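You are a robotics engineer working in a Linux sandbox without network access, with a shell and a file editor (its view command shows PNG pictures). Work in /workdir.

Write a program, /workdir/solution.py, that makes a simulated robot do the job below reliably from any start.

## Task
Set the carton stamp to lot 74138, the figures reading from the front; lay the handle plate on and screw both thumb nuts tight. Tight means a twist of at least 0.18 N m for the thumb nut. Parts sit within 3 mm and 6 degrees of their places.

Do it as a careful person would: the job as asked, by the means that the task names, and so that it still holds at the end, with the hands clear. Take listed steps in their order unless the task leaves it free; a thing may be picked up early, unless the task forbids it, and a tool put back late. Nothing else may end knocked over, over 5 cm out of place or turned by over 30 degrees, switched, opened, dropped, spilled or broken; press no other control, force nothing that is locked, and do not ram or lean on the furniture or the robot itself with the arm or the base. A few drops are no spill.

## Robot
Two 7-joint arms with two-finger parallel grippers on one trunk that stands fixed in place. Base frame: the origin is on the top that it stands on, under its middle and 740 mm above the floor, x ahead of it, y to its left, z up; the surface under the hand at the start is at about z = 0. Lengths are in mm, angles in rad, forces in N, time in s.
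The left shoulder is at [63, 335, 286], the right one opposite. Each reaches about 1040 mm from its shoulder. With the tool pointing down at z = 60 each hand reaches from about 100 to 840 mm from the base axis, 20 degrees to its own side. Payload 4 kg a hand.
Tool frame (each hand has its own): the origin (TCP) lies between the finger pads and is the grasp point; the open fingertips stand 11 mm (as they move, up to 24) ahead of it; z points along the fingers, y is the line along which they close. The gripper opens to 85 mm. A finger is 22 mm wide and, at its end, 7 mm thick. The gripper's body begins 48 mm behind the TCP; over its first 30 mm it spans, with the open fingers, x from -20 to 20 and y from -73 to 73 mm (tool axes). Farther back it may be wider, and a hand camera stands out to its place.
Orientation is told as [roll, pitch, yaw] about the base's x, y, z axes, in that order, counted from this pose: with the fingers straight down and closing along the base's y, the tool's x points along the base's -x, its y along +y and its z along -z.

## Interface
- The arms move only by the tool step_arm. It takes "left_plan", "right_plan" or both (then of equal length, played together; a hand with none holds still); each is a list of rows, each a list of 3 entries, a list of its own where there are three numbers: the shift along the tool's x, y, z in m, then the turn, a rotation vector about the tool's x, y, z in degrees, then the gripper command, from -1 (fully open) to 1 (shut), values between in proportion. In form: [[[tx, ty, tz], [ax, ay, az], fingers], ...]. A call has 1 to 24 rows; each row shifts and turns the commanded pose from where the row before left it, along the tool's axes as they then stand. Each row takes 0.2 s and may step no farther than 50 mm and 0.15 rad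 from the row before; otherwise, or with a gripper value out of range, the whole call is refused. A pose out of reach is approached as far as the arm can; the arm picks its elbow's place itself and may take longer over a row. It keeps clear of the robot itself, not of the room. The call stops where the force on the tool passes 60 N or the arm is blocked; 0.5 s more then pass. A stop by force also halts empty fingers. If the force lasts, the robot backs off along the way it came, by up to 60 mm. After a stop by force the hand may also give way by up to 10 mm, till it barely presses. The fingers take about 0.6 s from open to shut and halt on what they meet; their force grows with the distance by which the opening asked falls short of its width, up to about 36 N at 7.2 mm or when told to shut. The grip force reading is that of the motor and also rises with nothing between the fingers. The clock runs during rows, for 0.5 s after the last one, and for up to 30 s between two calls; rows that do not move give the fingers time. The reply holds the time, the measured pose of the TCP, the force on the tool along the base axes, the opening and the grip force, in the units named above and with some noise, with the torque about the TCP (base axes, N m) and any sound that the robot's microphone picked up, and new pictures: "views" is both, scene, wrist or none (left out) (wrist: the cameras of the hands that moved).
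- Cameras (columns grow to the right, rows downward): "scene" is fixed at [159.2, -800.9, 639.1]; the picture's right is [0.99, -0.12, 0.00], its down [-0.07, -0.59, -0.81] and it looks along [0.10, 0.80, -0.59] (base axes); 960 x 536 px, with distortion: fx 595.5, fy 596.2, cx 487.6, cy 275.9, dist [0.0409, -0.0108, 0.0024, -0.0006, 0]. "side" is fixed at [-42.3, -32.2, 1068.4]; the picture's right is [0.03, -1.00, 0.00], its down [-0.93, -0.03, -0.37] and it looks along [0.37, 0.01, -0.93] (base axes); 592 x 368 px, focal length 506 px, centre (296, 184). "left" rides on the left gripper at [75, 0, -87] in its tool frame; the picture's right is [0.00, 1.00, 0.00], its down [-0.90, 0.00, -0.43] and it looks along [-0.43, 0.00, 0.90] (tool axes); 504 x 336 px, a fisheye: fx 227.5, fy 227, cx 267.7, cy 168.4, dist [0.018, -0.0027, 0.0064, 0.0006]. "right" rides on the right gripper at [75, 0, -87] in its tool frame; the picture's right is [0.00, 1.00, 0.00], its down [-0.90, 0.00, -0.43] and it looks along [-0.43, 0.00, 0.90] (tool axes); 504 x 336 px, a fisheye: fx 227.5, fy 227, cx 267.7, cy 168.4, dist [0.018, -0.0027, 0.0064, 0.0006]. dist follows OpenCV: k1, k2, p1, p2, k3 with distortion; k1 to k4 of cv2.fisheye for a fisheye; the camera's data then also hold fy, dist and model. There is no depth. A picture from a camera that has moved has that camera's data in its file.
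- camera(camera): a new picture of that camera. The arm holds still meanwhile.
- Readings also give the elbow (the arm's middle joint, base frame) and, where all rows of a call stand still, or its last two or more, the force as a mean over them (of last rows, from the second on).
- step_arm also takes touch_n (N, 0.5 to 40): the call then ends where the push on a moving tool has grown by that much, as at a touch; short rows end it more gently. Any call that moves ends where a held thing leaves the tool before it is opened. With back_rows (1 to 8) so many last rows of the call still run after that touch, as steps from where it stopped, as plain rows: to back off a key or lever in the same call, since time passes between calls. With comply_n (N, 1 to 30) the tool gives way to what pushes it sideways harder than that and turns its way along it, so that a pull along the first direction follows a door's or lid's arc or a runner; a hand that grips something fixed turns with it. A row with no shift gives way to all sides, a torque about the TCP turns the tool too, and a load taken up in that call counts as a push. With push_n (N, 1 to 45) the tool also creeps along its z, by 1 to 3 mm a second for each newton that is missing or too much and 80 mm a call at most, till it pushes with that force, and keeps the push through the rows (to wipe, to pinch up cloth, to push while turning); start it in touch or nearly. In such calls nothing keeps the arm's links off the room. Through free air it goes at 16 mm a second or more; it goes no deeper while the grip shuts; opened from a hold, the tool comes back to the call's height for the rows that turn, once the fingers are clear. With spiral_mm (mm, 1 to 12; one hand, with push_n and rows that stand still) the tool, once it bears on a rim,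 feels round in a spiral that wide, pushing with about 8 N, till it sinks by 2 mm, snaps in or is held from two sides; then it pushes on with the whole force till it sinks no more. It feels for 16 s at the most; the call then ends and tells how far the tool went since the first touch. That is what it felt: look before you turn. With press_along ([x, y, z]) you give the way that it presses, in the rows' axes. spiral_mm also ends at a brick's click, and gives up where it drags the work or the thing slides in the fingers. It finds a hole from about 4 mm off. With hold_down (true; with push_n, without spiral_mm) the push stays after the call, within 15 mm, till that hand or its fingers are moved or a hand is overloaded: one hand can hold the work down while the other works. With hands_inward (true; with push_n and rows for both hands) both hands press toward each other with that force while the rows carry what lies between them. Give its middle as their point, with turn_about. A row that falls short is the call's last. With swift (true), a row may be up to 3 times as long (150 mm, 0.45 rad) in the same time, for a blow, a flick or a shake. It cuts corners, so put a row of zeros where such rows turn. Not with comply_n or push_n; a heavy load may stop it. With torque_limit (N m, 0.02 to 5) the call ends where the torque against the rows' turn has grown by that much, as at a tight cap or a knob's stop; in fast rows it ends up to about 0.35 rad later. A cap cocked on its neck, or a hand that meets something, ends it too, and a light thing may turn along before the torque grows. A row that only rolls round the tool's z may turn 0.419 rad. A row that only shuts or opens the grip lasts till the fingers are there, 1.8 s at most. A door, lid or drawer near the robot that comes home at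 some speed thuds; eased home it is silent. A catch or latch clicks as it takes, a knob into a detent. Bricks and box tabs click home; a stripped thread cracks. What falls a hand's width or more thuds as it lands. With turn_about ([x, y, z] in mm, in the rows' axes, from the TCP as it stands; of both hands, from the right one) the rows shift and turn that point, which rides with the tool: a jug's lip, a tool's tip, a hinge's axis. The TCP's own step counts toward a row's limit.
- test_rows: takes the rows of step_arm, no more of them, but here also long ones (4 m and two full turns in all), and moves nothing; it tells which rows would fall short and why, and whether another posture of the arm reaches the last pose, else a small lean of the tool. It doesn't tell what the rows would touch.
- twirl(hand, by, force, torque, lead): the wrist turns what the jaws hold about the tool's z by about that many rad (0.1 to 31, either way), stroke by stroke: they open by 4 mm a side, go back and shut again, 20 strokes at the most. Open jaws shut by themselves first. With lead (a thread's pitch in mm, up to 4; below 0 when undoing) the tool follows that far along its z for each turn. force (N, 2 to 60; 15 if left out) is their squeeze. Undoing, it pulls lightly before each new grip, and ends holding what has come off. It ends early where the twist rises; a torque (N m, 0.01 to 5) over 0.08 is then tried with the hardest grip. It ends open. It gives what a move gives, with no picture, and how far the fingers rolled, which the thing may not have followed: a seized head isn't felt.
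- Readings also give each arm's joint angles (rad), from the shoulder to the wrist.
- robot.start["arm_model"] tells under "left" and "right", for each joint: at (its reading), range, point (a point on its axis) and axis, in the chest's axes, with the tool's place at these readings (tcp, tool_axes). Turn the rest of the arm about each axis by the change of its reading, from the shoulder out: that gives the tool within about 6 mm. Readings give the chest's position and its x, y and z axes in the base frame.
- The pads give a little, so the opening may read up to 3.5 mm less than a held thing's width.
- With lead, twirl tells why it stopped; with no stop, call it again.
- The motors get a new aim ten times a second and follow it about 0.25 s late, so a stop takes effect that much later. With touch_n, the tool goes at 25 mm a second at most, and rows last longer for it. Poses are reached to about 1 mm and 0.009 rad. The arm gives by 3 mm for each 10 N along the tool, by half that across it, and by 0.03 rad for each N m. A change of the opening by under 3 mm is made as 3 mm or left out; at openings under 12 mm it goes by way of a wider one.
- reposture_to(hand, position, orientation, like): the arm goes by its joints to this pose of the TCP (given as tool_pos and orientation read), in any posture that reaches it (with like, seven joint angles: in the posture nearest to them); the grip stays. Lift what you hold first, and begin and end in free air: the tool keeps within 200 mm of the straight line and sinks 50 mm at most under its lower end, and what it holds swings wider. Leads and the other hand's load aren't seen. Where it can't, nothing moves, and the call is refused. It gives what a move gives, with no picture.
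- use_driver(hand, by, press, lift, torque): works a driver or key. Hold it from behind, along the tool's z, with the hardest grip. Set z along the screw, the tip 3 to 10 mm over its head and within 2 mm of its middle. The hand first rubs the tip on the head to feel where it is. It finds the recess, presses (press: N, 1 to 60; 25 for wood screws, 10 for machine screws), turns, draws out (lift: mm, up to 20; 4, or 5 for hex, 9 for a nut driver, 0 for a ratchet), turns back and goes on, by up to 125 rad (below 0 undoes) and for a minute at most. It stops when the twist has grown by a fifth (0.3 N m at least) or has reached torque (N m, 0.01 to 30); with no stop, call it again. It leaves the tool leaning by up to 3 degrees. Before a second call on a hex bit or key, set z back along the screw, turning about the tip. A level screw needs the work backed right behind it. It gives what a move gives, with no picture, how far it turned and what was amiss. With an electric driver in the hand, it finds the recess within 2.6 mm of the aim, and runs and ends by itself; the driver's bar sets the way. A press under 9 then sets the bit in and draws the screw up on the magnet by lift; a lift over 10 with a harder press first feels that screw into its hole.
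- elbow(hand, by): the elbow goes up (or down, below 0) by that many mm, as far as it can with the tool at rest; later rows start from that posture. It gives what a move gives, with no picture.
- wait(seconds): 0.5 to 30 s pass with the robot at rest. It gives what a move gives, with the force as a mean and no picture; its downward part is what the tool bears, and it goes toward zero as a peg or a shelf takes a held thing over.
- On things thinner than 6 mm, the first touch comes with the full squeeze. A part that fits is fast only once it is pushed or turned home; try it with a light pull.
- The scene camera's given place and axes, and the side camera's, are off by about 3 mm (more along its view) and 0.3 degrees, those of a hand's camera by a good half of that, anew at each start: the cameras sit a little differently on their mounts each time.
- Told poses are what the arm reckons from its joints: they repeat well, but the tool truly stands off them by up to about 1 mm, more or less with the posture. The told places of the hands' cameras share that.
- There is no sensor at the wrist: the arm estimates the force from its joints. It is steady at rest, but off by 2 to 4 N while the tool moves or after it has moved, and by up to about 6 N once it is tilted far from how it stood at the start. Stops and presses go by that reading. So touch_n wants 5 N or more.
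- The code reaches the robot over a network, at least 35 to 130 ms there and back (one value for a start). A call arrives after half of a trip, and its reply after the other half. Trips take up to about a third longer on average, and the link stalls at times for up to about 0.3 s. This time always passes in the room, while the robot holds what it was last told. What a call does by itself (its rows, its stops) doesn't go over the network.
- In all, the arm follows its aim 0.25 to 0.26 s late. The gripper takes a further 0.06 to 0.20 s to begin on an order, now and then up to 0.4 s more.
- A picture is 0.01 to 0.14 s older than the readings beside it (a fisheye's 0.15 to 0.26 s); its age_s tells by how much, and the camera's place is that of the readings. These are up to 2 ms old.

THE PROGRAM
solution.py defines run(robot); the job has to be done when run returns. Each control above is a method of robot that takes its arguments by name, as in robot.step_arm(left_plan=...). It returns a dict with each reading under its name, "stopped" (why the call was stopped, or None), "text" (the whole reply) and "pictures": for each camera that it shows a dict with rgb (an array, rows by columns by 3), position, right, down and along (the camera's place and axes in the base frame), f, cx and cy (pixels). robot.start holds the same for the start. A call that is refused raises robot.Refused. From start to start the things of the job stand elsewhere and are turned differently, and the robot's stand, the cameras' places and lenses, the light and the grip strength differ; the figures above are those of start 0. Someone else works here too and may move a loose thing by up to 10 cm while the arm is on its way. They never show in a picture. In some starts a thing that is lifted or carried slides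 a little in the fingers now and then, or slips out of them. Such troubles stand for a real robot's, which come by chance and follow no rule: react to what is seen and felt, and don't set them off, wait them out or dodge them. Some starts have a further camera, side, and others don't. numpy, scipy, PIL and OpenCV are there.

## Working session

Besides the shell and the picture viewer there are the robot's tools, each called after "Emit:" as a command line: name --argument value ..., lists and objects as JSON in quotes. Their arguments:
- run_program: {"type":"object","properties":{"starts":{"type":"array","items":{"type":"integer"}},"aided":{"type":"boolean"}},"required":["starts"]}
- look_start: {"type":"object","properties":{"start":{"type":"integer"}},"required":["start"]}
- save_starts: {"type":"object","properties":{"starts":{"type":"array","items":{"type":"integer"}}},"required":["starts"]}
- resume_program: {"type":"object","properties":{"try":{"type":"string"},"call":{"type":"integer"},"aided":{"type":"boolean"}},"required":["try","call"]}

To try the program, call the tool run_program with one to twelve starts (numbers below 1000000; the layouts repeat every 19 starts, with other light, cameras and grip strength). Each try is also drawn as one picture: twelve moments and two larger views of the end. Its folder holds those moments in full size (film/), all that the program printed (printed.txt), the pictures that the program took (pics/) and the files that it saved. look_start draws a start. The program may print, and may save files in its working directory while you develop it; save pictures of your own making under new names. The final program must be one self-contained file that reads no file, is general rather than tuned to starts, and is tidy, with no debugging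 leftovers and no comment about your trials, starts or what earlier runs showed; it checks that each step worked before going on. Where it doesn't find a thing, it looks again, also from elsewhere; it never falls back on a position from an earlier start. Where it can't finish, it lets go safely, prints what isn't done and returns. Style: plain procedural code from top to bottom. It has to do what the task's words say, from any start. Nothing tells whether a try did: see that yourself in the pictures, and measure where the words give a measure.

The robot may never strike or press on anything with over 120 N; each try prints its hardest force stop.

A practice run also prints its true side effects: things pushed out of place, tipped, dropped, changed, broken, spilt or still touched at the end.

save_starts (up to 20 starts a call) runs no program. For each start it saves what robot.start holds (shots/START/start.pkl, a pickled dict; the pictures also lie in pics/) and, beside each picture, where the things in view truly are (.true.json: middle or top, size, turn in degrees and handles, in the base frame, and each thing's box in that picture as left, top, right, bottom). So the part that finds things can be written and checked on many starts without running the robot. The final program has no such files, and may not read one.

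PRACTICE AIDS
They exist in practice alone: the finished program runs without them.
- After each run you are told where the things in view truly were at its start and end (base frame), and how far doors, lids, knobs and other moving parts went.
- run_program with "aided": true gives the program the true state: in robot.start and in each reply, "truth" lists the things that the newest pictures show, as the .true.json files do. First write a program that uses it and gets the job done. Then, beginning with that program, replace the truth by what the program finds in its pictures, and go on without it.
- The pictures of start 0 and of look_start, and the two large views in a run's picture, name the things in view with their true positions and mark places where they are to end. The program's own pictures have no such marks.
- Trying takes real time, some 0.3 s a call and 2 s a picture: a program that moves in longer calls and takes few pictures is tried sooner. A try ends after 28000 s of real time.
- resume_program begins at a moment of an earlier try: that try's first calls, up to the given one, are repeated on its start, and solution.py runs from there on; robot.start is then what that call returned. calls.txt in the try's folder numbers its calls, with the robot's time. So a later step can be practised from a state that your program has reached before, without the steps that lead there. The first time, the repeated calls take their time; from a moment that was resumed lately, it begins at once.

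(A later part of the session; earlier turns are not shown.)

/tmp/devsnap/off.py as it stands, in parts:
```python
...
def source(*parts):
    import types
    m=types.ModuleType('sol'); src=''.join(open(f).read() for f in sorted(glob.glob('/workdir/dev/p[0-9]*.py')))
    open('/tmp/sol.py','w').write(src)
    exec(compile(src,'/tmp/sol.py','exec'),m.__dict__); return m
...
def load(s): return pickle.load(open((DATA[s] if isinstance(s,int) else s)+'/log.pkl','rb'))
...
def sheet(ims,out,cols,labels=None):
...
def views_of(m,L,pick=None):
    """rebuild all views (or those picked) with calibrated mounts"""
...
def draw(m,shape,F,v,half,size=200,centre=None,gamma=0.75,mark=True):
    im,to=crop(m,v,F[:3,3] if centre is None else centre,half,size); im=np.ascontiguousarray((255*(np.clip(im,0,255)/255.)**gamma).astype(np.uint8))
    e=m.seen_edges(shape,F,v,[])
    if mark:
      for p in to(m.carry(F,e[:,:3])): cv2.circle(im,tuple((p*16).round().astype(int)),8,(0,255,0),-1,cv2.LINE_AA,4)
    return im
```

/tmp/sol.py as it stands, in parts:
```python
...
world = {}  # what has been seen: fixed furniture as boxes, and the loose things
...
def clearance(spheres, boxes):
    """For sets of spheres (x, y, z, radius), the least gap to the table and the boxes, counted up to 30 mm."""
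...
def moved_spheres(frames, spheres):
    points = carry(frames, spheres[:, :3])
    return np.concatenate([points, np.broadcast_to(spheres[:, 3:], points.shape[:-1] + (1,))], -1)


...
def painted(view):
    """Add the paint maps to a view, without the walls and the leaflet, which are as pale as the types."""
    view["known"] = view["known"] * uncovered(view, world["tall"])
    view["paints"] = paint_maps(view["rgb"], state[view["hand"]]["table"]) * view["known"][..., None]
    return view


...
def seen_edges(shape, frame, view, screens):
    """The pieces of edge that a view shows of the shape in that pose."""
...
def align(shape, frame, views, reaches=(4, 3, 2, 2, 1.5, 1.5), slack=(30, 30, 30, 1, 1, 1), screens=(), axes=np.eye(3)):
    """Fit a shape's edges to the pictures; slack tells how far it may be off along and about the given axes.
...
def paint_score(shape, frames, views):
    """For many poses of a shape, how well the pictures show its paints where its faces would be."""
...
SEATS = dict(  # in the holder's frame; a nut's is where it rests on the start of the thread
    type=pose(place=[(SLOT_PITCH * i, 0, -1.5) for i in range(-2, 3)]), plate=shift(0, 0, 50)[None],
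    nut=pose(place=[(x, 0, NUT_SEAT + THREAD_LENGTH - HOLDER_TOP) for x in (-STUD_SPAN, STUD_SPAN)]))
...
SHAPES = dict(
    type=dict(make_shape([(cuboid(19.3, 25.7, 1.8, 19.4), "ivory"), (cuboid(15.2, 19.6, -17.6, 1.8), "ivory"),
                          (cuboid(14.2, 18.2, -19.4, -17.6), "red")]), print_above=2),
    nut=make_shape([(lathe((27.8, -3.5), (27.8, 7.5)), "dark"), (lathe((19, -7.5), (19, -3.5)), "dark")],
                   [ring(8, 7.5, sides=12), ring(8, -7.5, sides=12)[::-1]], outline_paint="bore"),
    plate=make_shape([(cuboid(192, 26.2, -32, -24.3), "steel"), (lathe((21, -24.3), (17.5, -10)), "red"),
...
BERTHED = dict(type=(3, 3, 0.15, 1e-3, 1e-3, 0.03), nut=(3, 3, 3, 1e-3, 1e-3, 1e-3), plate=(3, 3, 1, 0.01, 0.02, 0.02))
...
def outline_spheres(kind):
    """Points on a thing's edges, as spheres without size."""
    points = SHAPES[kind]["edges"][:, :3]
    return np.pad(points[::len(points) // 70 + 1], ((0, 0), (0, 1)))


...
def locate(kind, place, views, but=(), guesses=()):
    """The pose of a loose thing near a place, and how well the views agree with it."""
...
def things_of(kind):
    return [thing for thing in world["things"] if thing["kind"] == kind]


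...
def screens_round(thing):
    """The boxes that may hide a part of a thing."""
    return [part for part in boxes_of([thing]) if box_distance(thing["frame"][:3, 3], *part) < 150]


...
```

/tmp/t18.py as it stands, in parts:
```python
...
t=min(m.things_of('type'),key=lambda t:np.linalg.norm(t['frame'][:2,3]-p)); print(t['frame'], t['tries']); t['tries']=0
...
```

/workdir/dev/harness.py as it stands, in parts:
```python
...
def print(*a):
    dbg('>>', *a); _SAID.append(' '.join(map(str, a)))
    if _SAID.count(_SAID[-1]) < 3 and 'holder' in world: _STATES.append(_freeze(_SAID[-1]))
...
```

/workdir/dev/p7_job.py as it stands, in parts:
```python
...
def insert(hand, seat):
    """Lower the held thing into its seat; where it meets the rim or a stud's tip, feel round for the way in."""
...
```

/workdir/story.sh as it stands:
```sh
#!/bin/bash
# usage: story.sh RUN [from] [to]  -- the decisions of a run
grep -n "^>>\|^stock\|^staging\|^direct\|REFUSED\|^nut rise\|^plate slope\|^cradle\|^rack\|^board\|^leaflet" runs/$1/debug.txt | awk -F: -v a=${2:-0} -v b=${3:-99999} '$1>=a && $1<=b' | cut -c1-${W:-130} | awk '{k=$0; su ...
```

Emit:
run_program --starts '[101,102,103,104,105,106]' --aided true

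```text
start 101: the program ran to its end; ended at 1677 s after 939 calls; force stops 0; side effects: none; picture: runs/018_start101/film.png
truly, at the start (base frame, mm): figure seven type middle [478.0, 196.0, 20.0], turned -77.0 degrees; figure four type middle [461.0, 150.0, 10.0], turned 76.0 degrees; figure one type middle [298.0, 260.0, 31.0], turned -90.0 degrees; figure three type middle [223.0, 270.0, 10.0], turned -34.0 degrees; figure eight type middle [298.0, 110.0, 31.0], turned -90.0 degrees; handle plate middle [255.0, -480.0, 15.0], turned -179.0 degrees; thumb nut middle [333.0, -362.0, 16.0], turned -145.0 degrees; thumb nut middle [294.0, -237.0, 16.0], turned -171.0 degrees; stamp leaflet middle [589.0, -54.0, 133.0], turned -85.0 degrees; type holder middle [348.0, -70.0, 41.0], turned -90.0 degrees; figure zero type middle [368.0, 260.0, 31.0], turned -90.0 degrees; setting cradle middle [348.0, -70.0, 12.0], turned -90.0 degrees; figure five type middle [298.0, 210.0, 31.0], turned -90.0 degrees; figure two type middle [368.0, 110.0, 31.0], turned -90.0 degrees; type rack middle [333.0, 185.0, 11.0], turned -90.0 degrees; stamp parts board middle [338.0, -321.0, 9.0], turned -91.0 degrees
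truly, at the end (base frame, mm): figure seven type middle [348.0, -28.0, 27.0], turned -90.0 degrees; figure four type middle [348.0, -49.0, 27.0], turned -90.0 degrees; figure one type middle [348.0, -70.0, 27.0], turned -90.0 degrees; figure three type middle [348.0, -91.0, 27.0], turned -90.0 degrees; figure eight type middle [348.0, -112.0, 26.0], turned -90.0 degrees; handle plate middle [348.0, -70.0, 78.0], turned 90.0 degrees; thumb nut middle [348.0, 10.0, 62.0], turned -48.0 degrees; thumb nut middle [348.0, -150.0, 61.0], turned 128.0 degrees; type holder middle [348.0, -70.0, 41.0], turned -90.0 degrees; setting cradle middle [348.0, -70.0, 12.0], turned -90.0 degrees; stamp parts board middle [338.0, -321.0, 9.0], turned -91.0 degrees; stamp leaflet middle [589.0, -54.0, 133.0], turned -85.0 degrees; figure two type middle [368.0, 110.0, 31.0], turned -90.0 degrees; type rack middle [333.0, 185.0, 11.0], turned -90.0 degrees; figure five type middle [298.0, 210.0, 31.0], turned -90.0 degrees; figure zero type middle [368.0, 260.0, 31.0], turned -90.0 degrees
truly, parts that move: left box-seven latch turns from 0 (shut) to 170 (open) degrees: 170 at the start, 170 to 170 on the way, 170 at the end
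real 3167 cpu 268 MB 581 | the right hand did not get where it was sent (stopped in row 3 (right hand): the held thing left the tool; the commanded pose is now the measured one) | The stamp is set to lot 74138, with the plate on and both nuts tight.

start 102: the program ran to its end; ended at 1404 s after 769 calls; force stops 0; side effects: none; picture: runs/018_start102/film.png
truly, at the start (base frame, mm): figure seven type middle [368.0, 310.0, 31.0], turned -90.0 degrees; figure four type middle [481.0, 255.0, 20.0], turned -90.0 degrees; figure one type middle [298.0, 360.0, 31.0], turned -90.0 degrees; figure three type middle [208.0, 243.0, 10.0], turned -163.0 degrees; figure eight type middle [208.0, 163.0, 10.0], turned -171.0 degrees; handle plate middle [406.0, -255.0, 50.0], turned -89.0 degrees; thumb nut middle [297.0, -188.0, 16.0], turned 91.0 degrees; thumb nut middle [249.0, -318.0, 8.0], turned 101.0 degrees; type holder middle [348.0, 30.0, 41.0], turned -90.0 degrees; setting cradle middle [348.0, 30.0, 12.0], turned -90.0 degrees; figure zero type middle [368.0, 360.0, 31.0], turned -90.0 degrees; stamp leaflet middle [581.0, 33.0, 133.0], turned -85.0 degrees; figure two type middle [368.0, 210.0, 31.0], turned -90.0 degrees; figure five type middle [298.0, 310.0, 31.0], turned -90.0 degrees; type rack middle [333.0, 285.0, 11.0], turned -90.0 degrees; stamp parts board middle [371.0, -255.0, 9.0], turned -89.0 degrees
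truly, at the end (base frame, mm): figure seven type middle [348.0, 72.0, 26.0], turned -90.0 degrees; figure four type middle [348.0, 51.0, 26.0], turned -90.0 degrees; figure one type middle [348.0, 30.0, 26.0], turned -90.0 degrees; figure three type middle [348.0, 9.0, 26.0], turned -90.0 degrees; figure eight type middle [348.0, -12.0, 27.0], turned -90.0 degrees; handle plate middle [348.0, 30.0, 78.0], turned -90.0 degrees; thumb nut middle [348.0, -50.0, 61.0], turned 121.0 degrees; thumb nut middle [347.0, 110.0, 61.0], turned 23.0 degrees; type holder middle [348.0, 30.0, 41.0], turned -90.0 degrees; setting cradle middle [348.0, 30.0, 12.0], turned -90.0 degrees; stamp parts board middle [371.0, -255.0, 9.0], turned -89.0 degrees; stamp leaflet middle [581.0, 33.0, 133.0], turned -85.0 degrees; figure two type middle [368.0, 210.0, 31.0], turned -90.0 degrees; type rack middle [333.0, 285.0, 11.0], turned -90.0 degrees; figure five type middle [298.0, 310.0, 31.0], turned -90.0 degrees; figure zero type middle [368.0, 360.0, 31.0], turned -90.0 degrees
real 2656 cpu 183 MB 598 | The stamp is set to lot 74138, with the plate on and both nuts tight.

start 103: the program ran to its end; ended at 1147 s after 613 calls; force stops 0; side effects: none; picture: runs/018_start103/film.png
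truly, at the start (base frame, mm): figure seven type middle [369.0, 213.0, 31.0], turned -88.0 degrees; figure four type middle [371.0, 163.0, 31.0], turned -88.0 degrees; figure one type middle [293.0, 336.0, 10.0], turned 85.0 degrees; figure three type middle [301.0, 161.0, 31.0], turned -88.0 degrees; figure eight type middle [302.0, 111.0, 31.0], turned -88.0 degrees; handle plate middle [287.0, -409.0, 40.0], turned 162.0 degrees; thumb nut middle [328.0, -279.0, 16.0], turned 88.0 degrees; thumb nut middle [420.0, -272.0, 16.0], turned 71.0 degrees; stamp leaflet middle [616.0, -97.0, 133.0], turned -94.0 degrees; type holder middle [348.0, -70.0, 41.0], turned -90.0 degrees; setting cradle middle [348.0, -70.0, 12.0], turned -90.0 degrees; figure zero type middle [368.0, 263.0, 31.0], turned -88.0 degrees; figure two type middle [372.0, 113.0, 31.0], turned -88.0 degrees; figure five type middle [299.0, 211.0, 31.0], turned -88.0 degrees; type rack middle [335.0, 187.0, 11.0], turned -88.0 degrees; stamp parts board middle [332.0, -346.0, 9.0], turned -105.0 degrees
truly, at the end (base frame, mm): figure seven type middle [347.0, -28.0, 26.0], turned -90.0 degrees; figure four type middle [348.0, -48.0, 26.0], turned -90.0 degrees; figure one type middle [348.0, -69.0, 26.0], turned -90.0 degrees; figure three type middle [348.0, -90.0, 26.0], turned -90.0 degrees; figure eight type middle [348.0, -111.0, 26.0], turned -90.0 degrees; handle plate middle [348.0, -70.0, 78.0], turned 90.0 degrees; thumb nut middle [348.0, -149.0, 61.0], turned 93.0 degrees; thumb nut middle [348.0, 11.0, 61.0], turned -17.0 degrees; type holder middle [348.0, -69.0, 41.0], turned -90.0 degrees; setting cradle middle [348.0, -70.0, 12.0], turned -90.0 degrees; stamp parts board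 middle [332.0, -346.0, 9.0], turned -105.0 degrees; stamp leaflet middle [616.0, -97.0, 133.0], turned -94.0 degrees; figure two type middle [372.0, 113.0, 31.0], turned -88.0 degrees; type rack middle [335.0, 187.0, 11.0], turned -88.0 degrees; figure five type middle [299.0, 211.0, 31.0], turned -88.0 degrees; figure zero type middle [368.0, 263.0, 31.0], turned -88.0 degrees
real 2330 cpu 131 MB 432 | The stamp is set to lot 74138, with the plate on and both nuts tight.

start 104: the program ran to its end; ended at 1251 s after 670 calls; force stops 0; side effects: none; picture: runs/018_start104/film.png
truly, at the start (base frame, mm): figure seven type middle [204.0, 302.0, 13.0], turned 1.0 degrees; figure four type middle [412.0, 246.0, 13.0], turned -86.0 degrees; figure one type middle [245.0, 309.0, 31.0], turned -88.0 degrees; figure three type middle [248.0, 209.0, 31.0], turned -88.0 degrees; figure eight type middle [249.0, 159.0, 31.0], turned -88.0 degrees; handle plate middle [332.0, -353.0, 50.0], turned 86.0 degrees; thumb nut middle [257.0, -253.0, 16.0], turned -92.0 degrees; thumb nut middle [365.0, -208.0, 16.0], turned 3.0 degrees; stamp leaflet middle [550.0, -97.0, 133.0], turned -81.0 degrees; type holder middle [298.0, -20.0, 41.0], turned -90.0 degrees; figure two type middle [319.0, 162.0, 31.0], turned -88.0 degrees; setting cradle middle [298.0, -20.0, 12.0], turned -90.0 degrees; figure zero type middle [315.0, 312.0, 31.0], turned -88.0 degrees; type rack middle [282.0, 235.0, 11.0], turned -88.0 degrees; figure five type middle [246.0, 259.0, 31.0], turned -88.0 degrees
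truly, at the end (base frame, mm): figure seven type middle [299.0, 22.0, 27.0], turned -90.0 degrees; figure four type middle [298.0, 1.0, 27.0], turned -90.0 degrees; figure one type middle [298.0, -20.0, 27.0], turned -90.0 degrees; figure three type middle [298.0, -41.0, 26.0], turned -90.0 degrees; figure eight type middle [298.0, -62.0, 26.0], turned -90.0 degrees; handle plate middle [299.0, -20.0, 78.0], turned 90.0 degrees; thumb nut middle [299.0, 60.0, 62.0], turned -86.0 degrees; thumb nut middle [298.0, -100.0, 61.0], turned -32.0 degrees; type holder middle [298.0, -20.0, 41.0], turned -90.0 degrees; setting cradle middle [298.0, -20.0, 12.0], turned -90.0 degrees; stamp parts board middle [307.0, -311.0, 9.0], turned -85.0 degrees; stamp leaflet middle [550.0, -97.0, 133.0], turned -81.0 degrees; figure two type middle [319.0, 161.0, 31.0], turned -88.0 degrees; type rack middle [282.0, 235.0, 11.0], turned -88.0 degrees; figure five type middle [246.0, 259.0, 31.0], turned -88.0 degrees
real 2506 cpu 153 MB 456 | the left hand did not get where it was sent (stopped in row 23 (left hand): the arm was blocked; the commanded pose is now the measured one) | The stamp is set to lot 74138, with the plate on and both nuts tight.

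start 105: the program ran to its end; ended at 7481 s after 4381 calls; force stops 0; side effects: none; picture: runs/018_start105/film.png
truly, at the start (base frame, mm): figure seven type middle [278.0, -37.0, 20.0], turned 90.0 degrees; figure four type middle [113.0, 135.0, 13.0], turned 81.0 degrees; figure one type middle [255.0, 205.0, 20.0], turned 68.0 degrees; figure three type middle [198.0, 60.0, 31.0], turned -90.0 degrees; figure eight type middle [198.0, 10.0, 31.0], turned -90.0 degrees; handle plate middle [300.0, -489.0, 40.0], turned -124.0 degrees; thumb nut middle [345.0, -302.0, 8.0], turned -144.0 degrees; thumb nut middle [146.0, -528.0, 8.0], turned -108.0 degrees; stamp leaflet middle [507.0, -167.0, 133.0], turned -94.0 degrees; type holder middle [248.0, -170.0, 41.0], turned -90.0 degrees; setting cradle middle [248.0, -170.0, 12.0], turned -90.0 degrees; stamp parts board middle [229.0, -420.0, 9.0], turned -86.0 degrees; figure two type middle [268.0, 10.0, 31.0], turned -90.0 degrees; figure zero type middle [268.0, 160.0, 31.0], turned -90.0 degrees; type rack middle [233.0, 85.0, 11.0], turned -90.0 degrees; figure five type middle [198.0, 110.0, 31.0], turned -90.0 degrees
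truly, at the end (base frame, mm): figure seven type middle [248.0, -128.0, 26.0], turned -90.0 degrees; figure four type middle [248.0, -150.0, 26.0], turned -90.0 degrees; figure one type middle [248.0, -171.0, 26.0], turned -90.0 degrees; figure three type middle [248.0, -192.0, 27.0], turned -90.0 degrees; figure eight type middle [248.0, -213.0, 27.0], turned -90.0 degrees; handle plate middle [247.0, -171.0, 78.0], turned -90.0 degrees; thumb nut middle [247.0, -90.0, 61.0], turned 118.0 degrees; thumb nut middle [248.0, -250.0, 61.0], turned -72.0 degrees; type holder middle [248.0, -170.0, 41.0], turned -90.0 degrees; setting cradle middle [248.0, -170.0, 12.0], turned -90.0 degrees; stamp parts board middle [229.0, -420.0, 9.0], turned -86.0 degrees; stamp leaflet middle [507.0, -167.0, 133.0], turned -94.0 degrees; figure two type middle [268.0, 10.0, 31.0], turned -90.0 degrees; type rack middle [233.0, 85.0, 11.0], turned -90.0 degrees; figure five type middle [198.0, 110.0, 31.0], turned -90.0 degrees; figure zero type middle [268.0, 160.0, 31.0], turned -90.0 degrees
real 10520 cpu 1606 MB 1082 | the right hand did not get where it was sent (stopped in row 23 (right hand): the held thing left the tool; the commanded pose is now the measured one) | The stamp is set to lot 74138, with the plate on and both nuts tight.

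start 106: the program ran to its end; ended at 1170 s after 668 calls; force stops 0; side effects: none; picture: runs/018_start106/film.png
truly, at the start (base frame, mm): figure seven type middle [318.0, 310.0, 31.0], turned -90.0 degrees; figure four type middle [318.0, 260.0, 31.0], turned -90.0 degrees; figure one type middle [248.0, 360.0, 31.0], turned -90.0 degrees; figure three type middle [248.0, 260.0, 31.0], turned -90.0 degrees; figure eight type middle [248.0, 210.0, 31.0], turned -90.0 degrees; handle plate middle [345.0, -217.0, 23.0], turned -1.0 degrees; thumb nut middle [272.0, -318.0, 16.0], turned 55.0 degrees; thumb nut middle [374.0, -157.0, 9.0], turned -44.0 degrees; stamp leaflet middle [551.0, 111.0, 133.0], turned -91.0 degrees; type holder middle [298.0, 30.0, 41.0], turned -90.0 degrees; figure zero type middle [318.0, 360.0, 31.0], turned -90.0 degrees; setting cradle middle [298.0, 30.0, 12.0], turned -90.0 degrees; figure two type middle [318.0, 210.0, 31.0], turned -90.0 degrees; figure five type middle [248.0, 310.0, 31.0], turned -90.0 degrees; type rack middle [283.0, 285.0, 11.0], turned -90.0 degrees; stamp parts board middle [288.0, -225.0, 9.0], turned -90.0 degrees
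truly, at the end (base frame, mm): figure seven type middle [298.0, 72.0, 26.0], turned -90.0 degrees; figure four type middle [299.0, 51.0, 26.0], turned -90.0 degrees; figure one type middle [299.0, 30.0, 26.0], turned -90.0 degrees; figure three type middle [299.0, 9.0, 26.0], turned -90.0 degrees; figure eight type middle [299.0, -12.0, 26.0], turned -90.0 degrees; handle plate middle [298.0, 30.0, 78.0], turned 90.0 degrees; thumb nut middle [298.0, 110.0, 61.0], turned -23.0 degrees; thumb nut middle [299.0, -50.0, 61.0], turned -40.0 degrees; type holder middle [299.0, 30.0, 41.0], turned -90.0 degrees; setting cradle middle [298.0, 30.0, 12.0], turned -90.0 degrees; stamp parts board middle [288.0, -225.0, 9.0], turned -90.0 degrees; figure two type middle [318.0, 210.0, 31.0], turned -90.0 degrees; stamp leaflet middle [551.0, 111.0, 133.0], turned -91.0 degrees; type rack middle [283.0, 285.0, 11.0], turned -90.0 degrees; figure five type middle [248.0, 310.0, 31.0], turned -90.0 degrees; figure zero type middle [318.0, 360.0, 31.0], turned -90.0 degrees
real 2296 cpu 149 MB 662 | the nut is no longer where it was | The stamp is set to lot 74138, with the plate on and both nuts tight.
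```

```bash
cd /workdir; grep TORQUE runs/018_start103/debug.txt | cut -c1-100 | head -54; python - <<'EOF'
import re,glob,ast
for f in sorted(glob.glob('runs/018_*/debug.txt')):
    out=[];cur=None
    for l in open(f):
        if l.startswith('TORQUE open'): cur=[]; out.append(cur); z0=ast.literal_eval(l.split('open ')[1])[2]
        elif re.match(r'TORQUE -?1',l): cur.append(ast.literal_eval(l[l.index('['):l.index(']')+1])[2]-z0)
    print(f,[(round(max(c),2),round(min(c),2)) for c in out])
EOF
```

```text
TORQUE open [0.15, -0.15, 0.16]
TORQUE shut [0.22, -0.17, 0.13]
TORQUE 1 -1.567 [0.24, -0.19, 0.31] [92.0, -16.0]
TORQUE 1 -1.567 [0.17, -0.21, 0.45] [92.0, -16.0]
TORQUE 1 -1.569 [0.21, -0.13, 0.55] [92.0, -16.0]
TORQUE 1 -1.578 [0.3, -0.18, 0.71] [92.0, -16.0]
TORQUE 1 -1.585 [0.05, 0.01, 0.73] [91.0, -17.0]
TORQUE 1 -1.594 [0.27, 0.12, 0.6] [91.0, -17.0]
TORQUE 1 -1.6 [0.14, 0.09, 0.6] [91.0, -17.0]
TORQUE 1 -1.611 [0.3, -0.02, 0.68] [91.0, -17.0]
TORQUE -1 -1.613 [0.32, -0.05, 0.39] [92.0, -18.0]
TORQUE -1 -1.609 [0.29, -0.13, 0.21] [92.0, -17.0]
TORQUE -1 -1.609 [0.37, -0.03, 0.05] [92.0, -17.0]
TORQUE -1 -1.602 [0.28, 0.06, -0.07] [92.0, -17.0]
TORQUE -1 -1.592 [0.18, 0.08, -0.11] [92.0, -17.0]
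TORQUE -1 -1.585 [0.22, 0.03, -0.11] [92.0, -17.0]
TORQUE -1 -1.578 [0.19, 0.0, -0.17] [92.0, -17.0]
TORQUE -1 -1.564 [0.14, 0.06, -0.08] [92.0, -17.0]
TORQUE -1 -1.553 [0.02, -0.09, -0.03] [92.0, -17.0]
TORQUE -1 -1.545 [0.16, -0.01, -0.02] [92.0, -17.0]
TORQUE -1 -1.535 [0.13, -0.12, -0.05] [92.0, -17.0]
TORQUE -1 -1.526 [0.17, -0.01, -0.06] [92.0, -17.0]
TORQUE -1 -1.524 [0.17, -0.01, -0.06] [92.0, -17.0]
TORQUE -1 -1.517 [0.13, 0.06, -0.08] [92.0, -17.0]
TORQUE -1 -1.508 [-0.03, 0.0, -0.07] [92.0, -17.0]
TORQUE -1 -1.498 [0.1, -0.01, -0.13] [92.0, -17.0]
TORQUE open [0.07, -0.1, -0.11]
TORQUE shut [-0.18, -0.09, -0.02]
TORQUE 1 -2.093 [0.0, -0.05, -0.25] [92.0, -17.0]
TORQUE 1 -2.098 [0.14, -0.01, 0.15] [91.0, -17.0]
TORQUE 1 -2.108 [0.28, -0.04, 0.12] [91.0, -17.0]
TORQUE 1 -2.112 [0.24, 0.06, 0.29] [91.0, -17.0]
TORQUE 1 -2.112 [0.2, 0.09, 0.39] [91.0, -17.0]
TORQUE 1 -2.124 [0.09, 0.09, 0.5] [91.0, -17.0]
TORQUE 1 -2.131 [0.05, 0.01, 0.6] [91.0, -17.0]
TORQUE 1 -2.138 [-0.08, 0.05, 0.71] [91.0, -17.0]
TORQUE -1 -2.14 [0.0, 0.07, 0.61] [91.0, -17.0]
TORQUE -1 -2.14 [-0.02, 0.01, 0.37] [91.0, -17.0]
TORQUE -1 -2.133 [0.23, -0.13, -0.07] [91.0, -17.0]
TORQUE -1 -2.126 [0.31, -0.17, 0.02] [91.0, -17.0]
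TORQUE -1 -2.119 [0.33, -0.06, -0.15] [91.0, -17.0]
TORQUE -1 -2.112 [0.39, 0.01, -0.15] [92.0, -17.0]
TORQUE -1 -2.103 [0.35, 0.07, -0.05] [92.0, -17.0]
TORQUE -1 -2.093 [0.33, 0.1, -0.18] [92.0, -17.0]
TORQUE -1 -2.085 [0.26, 0.08, -0.1] [92.0, -17.0]
TORQUE -1 -2.077 [0.37, 0.19, -0.03] [92.0, -17.0]
TORQUE -1 -2.07 [0.43, 0.24, -0.17] [92.0, -17.0]
TORQUE -1 -2.057 [0.42, 0.14, -0.09] [92.0, -17.0]
TORQUE -1 -2.049 [0.28, 0.09, -0.07] [92.0, -17.0]
TORQUE -1 -2.042 [0.4, 0.12, -0.14] [92.0, -17.0]
TORQUE -1 -2.033 [0.36, 0.14, -0.16] [93.0, -17.0]
TORQUE -1 -2.025 [0.13, 0.05, -0.02] [93.0, -17.0]
runs/018_start101/debug.txt [(0.2, 0.01), (0.14, -0.38)]
runs/018_start102/debug.txt [(0.55, -0.12), (0.18, -0.39)]
runs/018_start103/debug.txt [(0.57, -0.33), (0.82, -0.14)]
runs/018_start104/debug.txt [(0.25, -0.26), (0.31, -0.17)]
runs/018_start105/debug.txt [(0.64, -0.22), (0.16, -0.37)]
runs/018_start106/debug.txt [(0.2, -0.54), (0.26, -0.19)]
```

```bash
cd /workdir && W=150 ./story.sh 018_start105 | grep -v "cradle\|rack\|board\|leaflet" | head -120
```

```text
28:stock plate [ 300.51 -489.74   40.  ] 0 None 1.31 True
36:stock nut [ 147.11 -529.09    7.5 ] 0 None 2.01 True
71:stock nut [ 372.49 -221.95    7.5 ] 0 None 1.61 True
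79:stock type [112.71 135.03  12.85] 90 None 1.13 True
87:stock type [268.11 160.48  30.58] 0 0 1.1 True
93:stock type [278.74 -36.9   19.95] 36 7 1.08 True
97:stock type [255.44 205.24  19.38] 0 1 1.07 True
102:stock type [198.12 110.44  30.57] 0 5 1.0 True
106:stock type [268.21  10.28  30.59] 0 2 0.96 True
110:stock type [198.16  60.31  30.58] 0 3 0.95 True
118:stock type [198.19  10.07  30.56] 0 8 0.86 True
119:staging type right 1.4 1.5 1 45.7 25.7 [440.  200.   19.4] 0.0 [ 9.39 45.  ]
146:direct type 1 right 1.8 45.7
181:direct type 3 left 2.2 45.7
221:direct type 8 left 0.3 45.7
256:direct type 7 left 1.4 45.7
291:staging type right 4.3 1.0 1 39.3 19.3 [380.  200.   19.4] 0.0 [30. 60.]
323:direct type 4 right 1.6 45.7
359:>> no hand can take the type where it lies
379:>> a type is missing; looking over the table again
408:stock type [267.65   9.79  30.59] 0 2 1.14 True
416:stock type [267.77 159.85  30.59] 0 0 1.08 True
421:stock type [197.76 109.89  30.58] 0 5 1.05 True
458:stock type [ 451.54 -369.11   19.4 ] 0 None 0.39 False
459:>> a type is missing; looking over the table again
489:stock type [267.93 160.15  30.61] 0 0 1.02 True
497:stock type [267.67  10.03  30.59] 0 2 0.93 True
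502:stock type [197.75 110.15  30.56] 0 5 0.87 True
556:stock type [ 455.8  -365.06   19.39] 0 None 0.61 True
557:>> no hand can take the type where it lies
594:>> a type is missing; looking over the table again
626:stock type [267.85 159.8   30.6 ] 0 0 1.07 True
632:stock type [267.82   9.79  30.61] 0 2 1.06 True
636:stock type [197.83 109.96  30.6 ] 0 5 0.97 True
664:stock type [ 247.86 -148.32   26.5 ] 0 None 0.39 False
665:>> a type is missing; looking over the table again
692:stock type [268.07 160.22  30.62] 0 0 1.16 True
700:stock type [268.23  10.23  30.58] 0 2 0.99 True
706:stock type [197.99 110.22  30.62] 0 5 0.97 True
743:stock type [ 453.09 -364.44   13.21] 88 None 0.7 True
744:>> no hand can take the type where it lies
792:>> a type is missing; looking over the table again
819:stock type [267.71 159.8   30.6 ] 0 0 1.18 True
823:stock type [197.58 110.11  30.62] 0 5 0.98 True
829:stock type [267.76  10.08  30.6 ] 0 2 0.97 True
857:stock type [ 463.22 -371.45   22.35] 118 None 0.39 False
888:stock type [ 304.05 -144.36   39.38] 9 None 0.38 False
889:>> a type is missing; looking over the table again
915:stock type [267.66  10.    30.61] 0 2 1.08 True
923:stock type [197.89 110.34  30.59] 0 5 0.99 True
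927:stock type [268.09 160.03  30.59] 0 0 0.96 True
947:stock type [ 336.12 -310.44   29.44] 21 None 0.58 False
948:>> a type is missing; looking over the table again
977:stock type [267.93   9.8   30.58] 0 2 1.12 True
983:stock type [197.87 110.03  30.59] 0 5 1.06 True
989:stock type [268.   160.05  30.62] 0 0 1.05 True
1018:stock type [ 306.66 -308.98   19.4 ] 0 None 0.42 False
1062:stock type [ 444.84 -373.81   12.85] 90 None 0.41 False
1063:>> a type is missing; looking over the table again
1093:stock type [267.85 159.96  30.61] 0 0 1.03 True
1097:stock type [197.73 109.97  30.6 ] 0 5 0.85 True
1105:stock type [267.6   10.17  30.6 ] 0 2 0.84 True
1142:stock type [ 460.13 -368.34   19.4 ] 0 None 0.56 False
1161:stock type [497.72  40.43  19.4 ] 0 None 0.43 False
1162:>> a type is missing; looking over the table again
1193:stock type [268.3   10.46  30.59] 0 2 1.07 True
1201:stock type [268.09 160.3   30.6 ] 0 0 0.98 True
1207:stock type [197.85 110.5   30.57] 0 5 0.93 True
1208:>> a type is missing; looking over the table again
1235:stock type [267.82 160.05  30.59] 0 0 1.17 True
1243:stock type [267.79  10.05  30.59] 0 2 0.97 True
1248:stock type [197.52 109.95  30.59] 0 5 0.93 True
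1283:stock type [ 451.99 -366.11   15.18] 97 None 0.6 False
1303:stock type [498.45  46.43  19.4 ] 0 None 0.34 False
1304:>> a type is missing; looking over the table again
1332:stock type [268.1  160.34  30.62] 0 0 1.19 True
1338:stock type [268.18  10.59  30.55] 0 2 1.05 True
1342:stock type [197.91 110.62  30.59] 0 5 0.92 True
1376:stock type [ 457.16 -365.18   24.41] 142 None 0.49 True
1377:>> no hand can take the type where it lies
1456:>> a type is missing; looking over the table again
1482:stock type [267.81  10.03  30.57] 0 2 1.07 True
1488:stock type [197.85 110.15  30.6 ] 0 5 1.0 True
1494:stock type [267.84 159.99  30.62] 0 0 0.97 True
1537:stock type [ 456.64 -373.73   19.4 ] 0 None 0.62 False
1575:stock type [ 438.22 -368.47   19.4 ] 0 None 0.58 True
1576:>> no hand can take the type where it lies
1599:>> a type is missing; looking over the table again
1626:stock type [267.79   9.87  30.58] 0 2 1.12 True
1632:stock type [197.78 110.03  30.59] 0 5 1.06 True
1638:stock type [268.03 160.16  30.6 ] 0 0 1.04 True
1675:stock type [ 443.45 -373.47   19.4 ] 0 None 0.41 False
1676:>> a type is missing; looking over the table again
1706:stock type [267.93 160.1   30.61] 0 0 0.98 True
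1714:stock type [267.71   9.99  30.59] 0 2 0.89 True
1718:stock type [197.67 110.11  30.6 ] 0 5 0.86 True
1741:stock type [ 446.84 -364.49   19.4 ] 0 None 0.61 True
1742:>> no hand can take the type where it lies
1767:>> a type is missing; looking over the table again
1796:stock type [267.86   9.87  30.6 ] 0 2 1.07 True
1804:stock type [267.68 159.96  30.59] 0 0 1.03 True
1809:stock type [197.66 110.02  30.59] 0 5 0.94 True
1839:stock type [ 248.31 -147.86   26.5 ] 0 None 0.41 False
1840:>> a type is missing; looking over the table again
1867:stock type [267.83 159.94  30.62] 0 0 1.14 True
1875:stock type [267.63  10.09  30.6 ] 0 2 0.98 True
1879:stock type [197.68 110.19  30.6 ] 0 5 0.92 True
1919:stock type [ 446.13 -370.03   23.18] 122 None 0.78 False
1920:>> a type is missing; looking over the table again
1947:stock type [267.95 159.82  30.6 ] 0 0 1.23 True
1953:stock type [267.85   9.86  30.59] 0 2 1.04 True
1957:stock type [197.9  110.07  30.61] 0 5 1.02 True
1990:stock type [ 437.38 -371.06   12.85] 90 None 0.46 False
2028:stock type [ 369.7  -218.42   19.4 ] 0 None 0.37 False
2029:>> a type is missing; looking over the table again
2055:stock type [197.78 110.22  30.61] 0 5 1.02 True
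2061:stock type [267.6   10.1   30.58] 0 2 1.02 True
2065:stock type [267.87 159.87  30.62] 0 0 0.97 True
2096:stock type [ 440.49 -380.79   31.37] 40 None 0.51 False
2097:>> a type is missing; looking over the table again
```

```bash
cd /workdir && sed -n '323,380p' runs/018_start105/debug.txt | grep -v "wait r" | cut -c1-200; W=150 ./story.sh 018_start105 2097 | grep -v "cradle\|rack\|board\|leaflet\|stock type \[ *\(26\|19\)" | tail -60; cat /tmp/t14.py
```

```text
direct type 4 right 1.6 45.7
   [312] t=468.4 step_arm r  p=[333.8, 139.9, 80.3] o=[0.003, 0.002, -1.044] gap=46.4 g=0.1 F=[0.6, -1.6, -0.2]
   [314] t=471.0 step_arm r  p=[379.0, 201.2, 101.1] o=[0.003, 0.002, 0.004] gap=46.4 g=0.0 F=[0.1, -2.4, 0.6]
    agree type [378.94 200.8   19.37] 0.0 [0.43 0.48]
   [317] t=473.3 step_arm r  p=[378.9, 200.7, 88.7] o=[0.001, 0.002, 0.002] gap=46.4 g=0.0 F=[2.1, -0.5, 0.3]
   [318] t=475.4 step_arm r {'touch_n': 10} p=[378.9, 201.0, 51.5] o=[0.001, 0.002, 0.002] gap=46.4 g=0.1 F=[0.0, -0.2, 0.1]
   [319] t=477.1 step_arm r  p=[378.9, 201.1, 51.8] o=[0.002, 0.001, -0.005] gap=26.0 g=42.4 F=[0.2, -0.2, 0.4]
   [320] t=478.5 step_arm r  p=[379.0, 201.3, 102.1] o=[-0.002, 0.0, -0.005] gap=26.0 g=42.8 F=[-0.9, -0.1, -0.9]
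  in hand type [-0.1 -0.   0. ] [-0.    0.13  0.  ] 0.29 0.29 [379.41 201.03  69.47]
   [324] t=484.2 step_arm r  p=[247.2, -148.0, 106.8] o=[0.002, -0.002, -1.567] gap=26.0 g=43.2 F=[0.7, -1.6, 0.4]
  in hand type [ 0.92 -0.01  0.05] [-0.  0.  0.] 0.51 0.51 [ 247.25 -147.45   74.23]
  holder [ 247.74 -169.77   28.  ] -90.06 0.81
   [327] t=486.9 step_arm r {'touch_n': 10} p=[247.6, -148.7, 92.2] o=[0.002, -0.002, -1.574] gap=26.0 g=42.9 F=[-0.1, -1.3, 0.3]
  in hand type [0.07 0.   2.4 ] [-0.    3.56  0.  ] 0.62 0.49 [ 247.76 -148.09   57.83]
  holder [ 247.94 -169.55   28.  ] -90.06 0.8
   [330] t=489.1 step_arm r {'touch_n': 10} p=[248.3, -147.9, 87.0] o=[-0.004, -0.066, -1.576] gap=26.0 g=42.7 F=[-0.6, -0.8, 0.6]
   [331] t=490.0 step_arm r  p=[248.2, -146.9, 85.6] o=[-0.004, -0.066, -1.576] gap=26.0 g=42.5 F=[-1.1, -0.8, 0.3]
   [332] t=491.5 step_arm r {'touch_n': 6} p=[248.2, -146.8, 81.1] o=[0.004, -0.067, -1.567] gap=26.0 g=42.8 F=[1.0, -1.6, -0.1] stopped in row 5 (right hand): the force on the tool changed by as much
  DEPTH type [ 0.23  0.29 20.06]
   [333] t=510.2 step_arm r {'push_n': 8, 'spiral_mm': 3} p=[249.0, -146.0, 69.4] o=[0.0, -0.064, -1.571] gap=26.0 g=43.0 F=[-5.5, 0.1, 8.8] the right tool went since the first touch: [0.8, 0.4, -0.1]
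  DEPTH type [1.03 1.09 8.36]
   [334] t=511.6 step_arm r  p=[248.9, -146.0, 69.7] o=[0.0, -0.064, -1.571] gap=39.6 g=0.0 F=[-1.0, -1.8, -0.3]
   [335] t=512.9 step_arm r  p=[250.8, -146.7, 117.1] o=[0.002, -0.063, -1.571] gap=39.6 g=0.1 F=[1.4, -0.9, -0.5]
   [336] t=514.3 step_arm r  p=[250.8, -146.6, 116.7] o=[0.0, -0.065, -1.571] gap=85.2 g=0.0 F=[1.3, -0.9, -0.4]
   [338] t=515.5 step_arm r  p=[320.9, -177.8, 93.2] o=[0.002, -0.002, -1.569] gap=85.2 g=0.1 F=[0.7, -1.1, 0.2]
   [343] t=521.2 step_arm r  p=[245.9, -145.6, 94.2] o=[-0.004, -0.004, -0.515] gap=85.2 g=0.0 F=[-0.5, -2.4, -0.6]
    agree type [ 248.61 -141.31   37.04] 93.6 [0.56 0.91]
    agree type [ 248.61 -141.31   37.04] 93.6 [0.55 0.8 ]
figure 0 [0. 0. 0.]
>> no hand can take the type where it lies
    agree type [ 248.71 -141.35   37.09] 93.9 [0.56 0.9 ]
    agree type [ 248.71 -141.35   37.09] 93.9 [0.53 0.8 ]
figure 0 [0. 0. 0.]
>> no hand can take the type where it lies
    agree type [ 248.57 -141.3    37.03] 93.5 [0.56 0.91]
    agree type [ 248.57 -141.3    37.03] 93.5 [0.55 0.8 ]
figure 0 [0. 0. 0.]
>> no hand can take the type where it lies
    agree type [ 248.66 -141.32   37.06] 93.7 [0.56 0.9 ]
    agree type [ 248.66 -141.32   37.06] 93.7 [0.54 0.8 ]
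figure 0 [0. 0. 0.]
>> no hand can take the type where it lies
    agree type [ 248.69 -141.34   37.08] 93.9 [0.56 0.9 ]
    agree type [ 248.69 -141.34   37.08] 93.9 [0.54 0.8 ]
figure 0 [0. 0. 0.]
>> no hand can take the type where it lies
    agree type [ 248.75 -141.35   37.12] 94.0 [0.55 0.9 ]
    agree type [ 248.75 -141.35   37.12] 94.0 [0.53 0.8 ]
figure 0 [0. 0. 0.]
>> a type is missing; looking over the table again
   [347] t=535.9 step_arm r  p=[271.8, -4.8, 326.5] o=[0.0, -0.002, -1.566] gap=85.2 g=0.1 F=[1.2, -1.6, -1.6]
2097:>> a type is missing; looking over the table again
2164:stock type [ 442.2  -364.52   19.41] 0 None 0.38 True
2165:>> no hand can take the type where it lies
2215:>> a type is missing; looking over the table again
2297:stock type [ 385.95 -384.48   46.84] 141 None 0.57 False
2326:stock type [494.4   39.33  12.85] 90 None 0.39 False
2327:>> a type is missing; looking over the table again
2399:stock type [ 367.66 -219.11   19.4 ] 0 None 0.41 False
2416:stock type [451.82  48.37  20.51] 30 None 0.36 True
2417:>> no hand can take the type where it lies
2432:>> a type is missing; looking over the table again
2514:stock type [ 394.2  -375.82   30.85] 31 None 0.66 False
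2515:>> a type is missing; looking over the table again
2582:stock type [ 474.54 -366.17   19.4 ] 0 None 0.45 False
2612:stock type [ 368.08 -218.43   19.4 ] 0 None 0.36 False
2613:>> a type is missing; looking over the table again
2670:stock type [ 434.25 -364.42   19.4 ] 0 None 0.47 True
2671:>> no hand can take the type where it lies
2706:>> a type is missing; looking over the table again
2777:stock type [ 371.57 -217.01   19.4 ] 0 None 0.37 False
2778:>> a type is missing; looking over the table again
2823:   [3259] reposture_to REFUSED it found no way there; nothing moved {'hand': 'right', 'position': [395.4121146303462, -370.0193163084129, 259.977
2856:stock type [ 464.94 -366.86   15.06] 89 None 0.57 False
2872:stock type [423.95  17.08  19.4 ] 0 None 0.39 False
2873:>> a type is missing; looking over the table again
2944:stock type [ 249.48 -148.61   26.5 ] 0 None 0.42 False
2945:>> a type is missing; looking over the table again
3010:stock type [ 469.79 -366.53   19.4 ] 0 None 0.62 False
3011:>> a type is missing; looking over the table again
3091:stock type [ 400.57 -363.3    21.64] 134 None 0.48 False
3117:stock type [ 371.55 -217.84   19.07] 172 None 0.4 False
3118:>> a type is missing; looking over the table again
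3130:   [3645] reposture_to REFUSED it found no way there; nothing moved {'hand': 'right', 'position': [443.7873468583945, -328.5992429585965, 858.426
3199:stock type [ 465.46 -373.97   19.4 ] 0 None 0.55 False
3200:>> a type is missing; looking over the table again
3270:stock type [ 453.24 -371.1    21.39] 108 None 0.39 True
3271:>> no hand can take the type where it lies
3305:>> a type is missing; looking over the table again
3360:stock type [ 455.57 -368.61   17.12] 97 None 0.59 True
3361:>> no hand can take the type where it lies
3434:>> a type is missing; looking over the table again
3509:stock type [ 247.81 -147.06   26.49] 0 4 0.41 True
3510:direct plate None right 2.8 52.0
3549:staging nut right 4.3 0.6 1 47.8 27.8 [380.  200.    7.5] 0.0 [15. 15.]
3562:>> the right hand did not get where it was sent (stopped in row 23 (right hand): the held thing left the tool; the commanded pose is now the meas
3578:direct nut None right 0.7 47.8
3611:nut rise 7.834171469178372
3630:nut rise 1.376240390005016
3631:direct nut None left 2.4 47.8
3669:nut rise 1.376240390005016
3670:nut rise 7.948841002678606
3689:nut rise 1.376240390005016
3690:nut rise 0.876782713341548
3691:nut rise 1.376240390005016
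3692:nut rise 0.876782713341548
3764:plate slope 0.12130736536844514 [ 247.53 -170.46   77.56]
3768:>> The stamp is set to lot 74138, with the plate on and both nuts tight.
import sys; sys.path.insert(0,'dev')
from off import *
m=source(); L=load(sys.argv[1]); c=np.array(eval(sys.argv[2]),float); half=float(sys.argv[3]); far=float(sys.argv[4]); ims=[];lab=[]
for i,e in enumerate(L['log']):
    v=e['view']; d=np.linalg.norm(v['camera'][:3,3]-c); uv=m.project(v,c)
    if d<far and 20<uv[0]<490 and 10<uv[1]<300 and (len(sys.argv)<6 or eval(sys.argv[5])):
        ims.append(255*(crop(m,v,c,half)[0]/255.)**.8); lab.append(f"{i}:{e['call']} {d:.0f}")
sheet(ims[:24],'v1.png',6,lab)
```

```bash
cd /workdir && python /tmp/t14.py runs/018_start105 "(248,-149,40)" 50 260 "e['call']>322 and e['call']<700" && python - <<'EOF'
import pickle
L=pickle.load(open('/workdir/runs/018_start105/log.pkl','rb'))
for i,e in enumerate(L['log']):
    if 320<e['call']<350: print(i,e['call'],e['tag'],[(t['name'],t['centre'],t['yaw']) for t in e['truth'] if 'four' in t['name'] and 'yaw' in t])
print([(k,s['call'],s['why'][:30]) for k,s in enumerate(L['states'][:14])])
EOF
cat dev/thaw.py; cat /tmp/t18.py
```

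```text
61 322 look_in_hand [('figure four type', [379.0, 201.0, 69.0], 0.0)]
62 326 look_in_hand [('figure four type', [247.0, -149.0, 72.0], -90.0)]
63 329 look_in_hand [('figure four type', [247.0, -150.0, 57.0], -90.0)]
64 341 look_at [('figure four type', [248.0, -149.0, 27.0], -90.0)]
65 345 look_at [('figure four type', [248.0, -149.0, 27.0], -90.0)]
66 349 overview [('figure four type', [248.0, -149.0, 27.0], -90.0)]
[(0, 111, 'step'), (1, 140, 'step'), (2, 173, 'step'), (3, 211, 'step'), (4, 244, 'step'), (5, 277, 'step'), (6, 311, 'step'), (7, 345, 'step'), (8, 345, 'no hand can take the type wher'), (9, 345, 'step'), (10, 345, 'no hand can take the type wher'), (11, 345, 'step'), (12, 345, 'step'), (13, 345, 'step')]
import sys; sys.path.insert(0,'/workdir/dev')
from off import *
import copy, itertools
def thaw(m,run,why,nth=0):
    D=load('/workdir/runs/'+run); S=copy.deepcopy([s for s in D['states'] if why in s['why']][nth])
    class R: start=D['start']
    m.begin(R); m.world.update(S['world']); m.state.update(S['hands']); m.state['readings']=S['readings']; m.reachable=lambda *a:True; m.dbg=lambda *a:print('  ',*a)
    return D,S
import sys; sys.path.insert(0,'dev')
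from thaw import *
np.set_printoptions(precision=2,suppress=True,linewidth=170)
m=source(); D,S=thaw(m,sys.argv[1],'no way to another',int(sys.argv[2]))
p=np.array(eval(sys.argv[3]))
t=min(m.things_of('type'),key=lambda t:np.linalg.norm(t['frame'][:2,3]-p)); print(t['frame'], t['tries']); t['tries']=0
for h in m.HANDS:
    print(h, m.joints_of(h), m.state[h]['arm']['points'][0], [len(x) for x in m.usable_grasps(h,t,False)][:1])
st,c=m.free_stands(t)
print(np.unique(st[:,:2,3],axis=0).tolist())
for sel in (m.lean(st)<.1,m.lean(st)>.1):
    ch=m.plan(t,st[sel],c[sel],False); print(ch and {k:ch[k] for k in ('cost','hand','width','opening','joints')})
    if not ch: continue
    h=ch['hand']; j=ch['joints']; print(ch['path'][0])
    here=m.forward(h,j)[0][0]
    print('hand clear',m.hand_clearance(here[None],ch['opening'],m.obstacles(h)),'full',m.hand_clearance(here[None],85,m.obstacles(h)),'arm',m.arm_clearance(h,j[None]), 'gap now', m.gap_of(h))
    R=list(m.retreats(h,j,ch["opening"])); print("retreats",len(R))
    for q,w in R: 
        tl=m.forward(h,q)[0]; print(q,tl[0,:3,3],m.hand_clearance(tl,85,m.obstacles(h)),m.arm_clearance(h,q[None]))
```

View /workdir/v1.png

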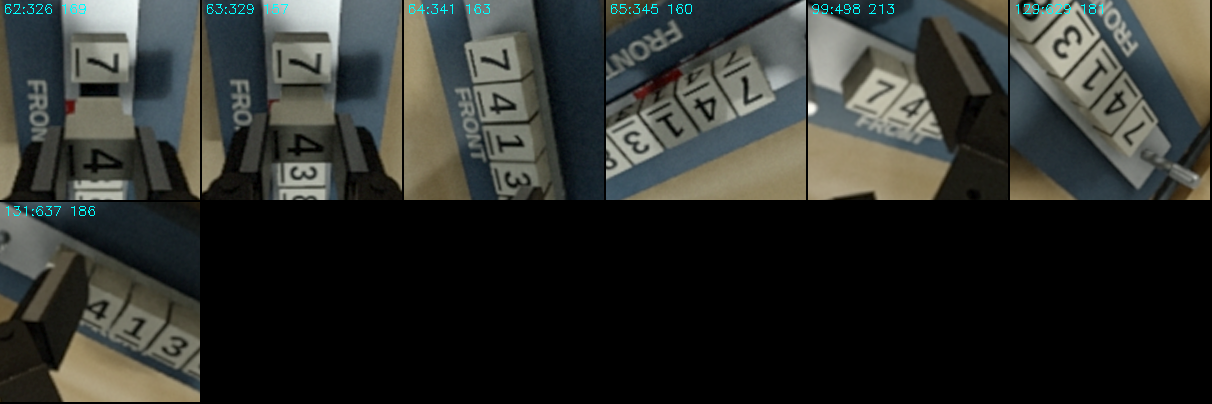

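```bash
cd /workdir && cat > /tmp/t21.py <<'EOF'
import sys; sys.path.insert(0,'dev')
from thaw import *
m=source(); D=load('/workdir/runs/018_start105'); S=copy.deepcopy(D['states'][7])
m.dbg=lambda *a:print('  ',*a)
es=views_of(m,D,lambda i,e:i in(64,65)); m.world.update(S['world']); V=[m.painted(e['v']) for e in es]
t=min(m.things_of('type'),key=lambda t:np.linalg.norm(t['frame'][:3,3]-[248,-141,37]))
berth=m.world['holder']@m.SEATS['type'][1]
print(m.locate('type',berth[:3,3]+[0,0,8],V,[t],[berth]))
sh=m.SHAPES['type']; sc=m.screens_round(t)
for F in (m.align(sh,berth,V,(5,4,3,2,1.5),m.BERTHED['type'],sc,berth[:3,:3])[0],t['frame']):
    print(F[:3,3],[m.align(sh,F,[v],(2,1.5),(1,1,1,.02,.02,.02),sc)[1] for v in V],m.paint_score(sh,F[None],V),m.clearance(m.moved_spheres(F[None],m.outline_spheres('type')),sc))
    print([len(m.seen_edges(sh,F,v,sc)) for v in V])
sheet([draw(m,sh,F,v,45,400) for v in V for F in (berth,t['frame'])],'v1.png',4)
EOF
python /tmp/t21.py; sed -n '636,664p' runs/018_start105/debug.txt | grep -v "wait r" | cut -c1-150
```

```text
(array([[   0.  ,    1.  ,    0.  ,  248.16],
       [  -1.  ,    0.  ,    0.  , -147.53],
       [   0.  ,   -0.  ,    1.  ,   26.48],
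       [   0.  ,    0.  ,    0.  ,    1.  ]]), np.float64(0.3502870496680858))
[ 248.16 -147.53   26.48] [np.float64(0.31972031207432716), np.float64(0.4061200963480231)] [0.65] [-10.5]
[48, 42]
[ 248.61 -141.31   37.04] [np.float64(0.5447247467421772), np.float64(0.5543908712684686)] [0.85] [-2.15]
[69, 69]
stock type [197.83 109.96  30.6 ] 0 5 0.97 True
   [627] t=1011.9 step_arm l  p=[362.4, -221.7, 81.3] o=[0.005, 0.0, 0.524] gap=84.8 g=0.0 F=[0.0, 2.7, 0.6]
   [631] t=1017.7 step_arm l  p=[372.9, -221.6, 82.0] o=[0.0, 0.002, 2.62] gap=84.8 g=0.0 F=[0.2, 1.5, 1.3]
    agree type [ 382.18 -223.03   19.41] 0.0 [ 0.2  -0.75]
    agree type [ 382.18 -223.03   19.41] 0.0 [ 0.13 -0.4 ]
   [635] t=1023.5 step_arm l  p=[306.9, -174.0, 81.6] o=[0.004, 0.002, -2.62] gap=84.8 g=0.0 F=[0.1, -1.0, 0.4]
    agree type [ 373.89 -223.53   19.4 ] 0.0 [ 0.12 -0.61]
    agree type [ 373.89 -223.53   19.4 ] 0.0 [ 0.18 -0.72]
    agree type [ 373.89 -223.53   19.4 ] 0.0 [ 0.09 -0.6 ]
    agree type [ 378.23 -224.96   19.4 ] 0.0 [ 0.06 -0.67]
    agree type [ 378.23 -224.96   19.4 ] 0.0 [ 0.26 -0.72]
   [639] t=1035.2 step_arm l  p=[334.3, -196.9, 78.0] o=[0.005, -0.255, 0.618] gap=84.8 g=0.1 F=[-1.3, 1.2, 0.0]
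   [640] t=1037.7 step_arm l  p=[344.6, -205.2, 76.7] o=[0.003, -0.351, -0.527] gap=84.8 g=0.1 F=[-0.4, 1.0, -0.1]
    agree type [ 371.69 -219.64   19.4 ] 0.0 [ 0.12 -0.23]
    agree type [ 371.69 -219.64   19.4 ] 0.0 [ 0.24 -0.57]
    agree type [ 371.69 -219.64   19.4 ] 0.0 [ 0.11 -0.75]
    agree type [ 367.52 -218.72   19.39] 0.0 [ 0.22 -0.31]
    agree type [ 367.52 -218.72   19.39] 0.0 [ 0.13 -0.65]
   [644] t=1045.1 step_arm l  p=[292.9, -175.1, 212.3] o=[0.001, -0.002, -0.527] gap=84.8 g=0.1 F=[1.3, -0.5, 0.5]
   [648] t=1052.3 step_arm l  p=[444.5, -109.8, 210.4] o=[0.0, -0.005, 2.494] gap=84.8 g=0.0 F=[0.0, 0.0, 1.2]
   [649] t=1053.3 step_arm l  p=[450.9, -106.6, 210.3] o=[-0.002, -0.005, 2.618] gap=84.8 g=0.1 F=[-0.8, -0.8, 1.3]
  near [ 247.86 -148.32   26.5 ] 0.5334301741962842
stock type [ 247.86 -148.32   26.5 ] 0 None 0.39 False
```

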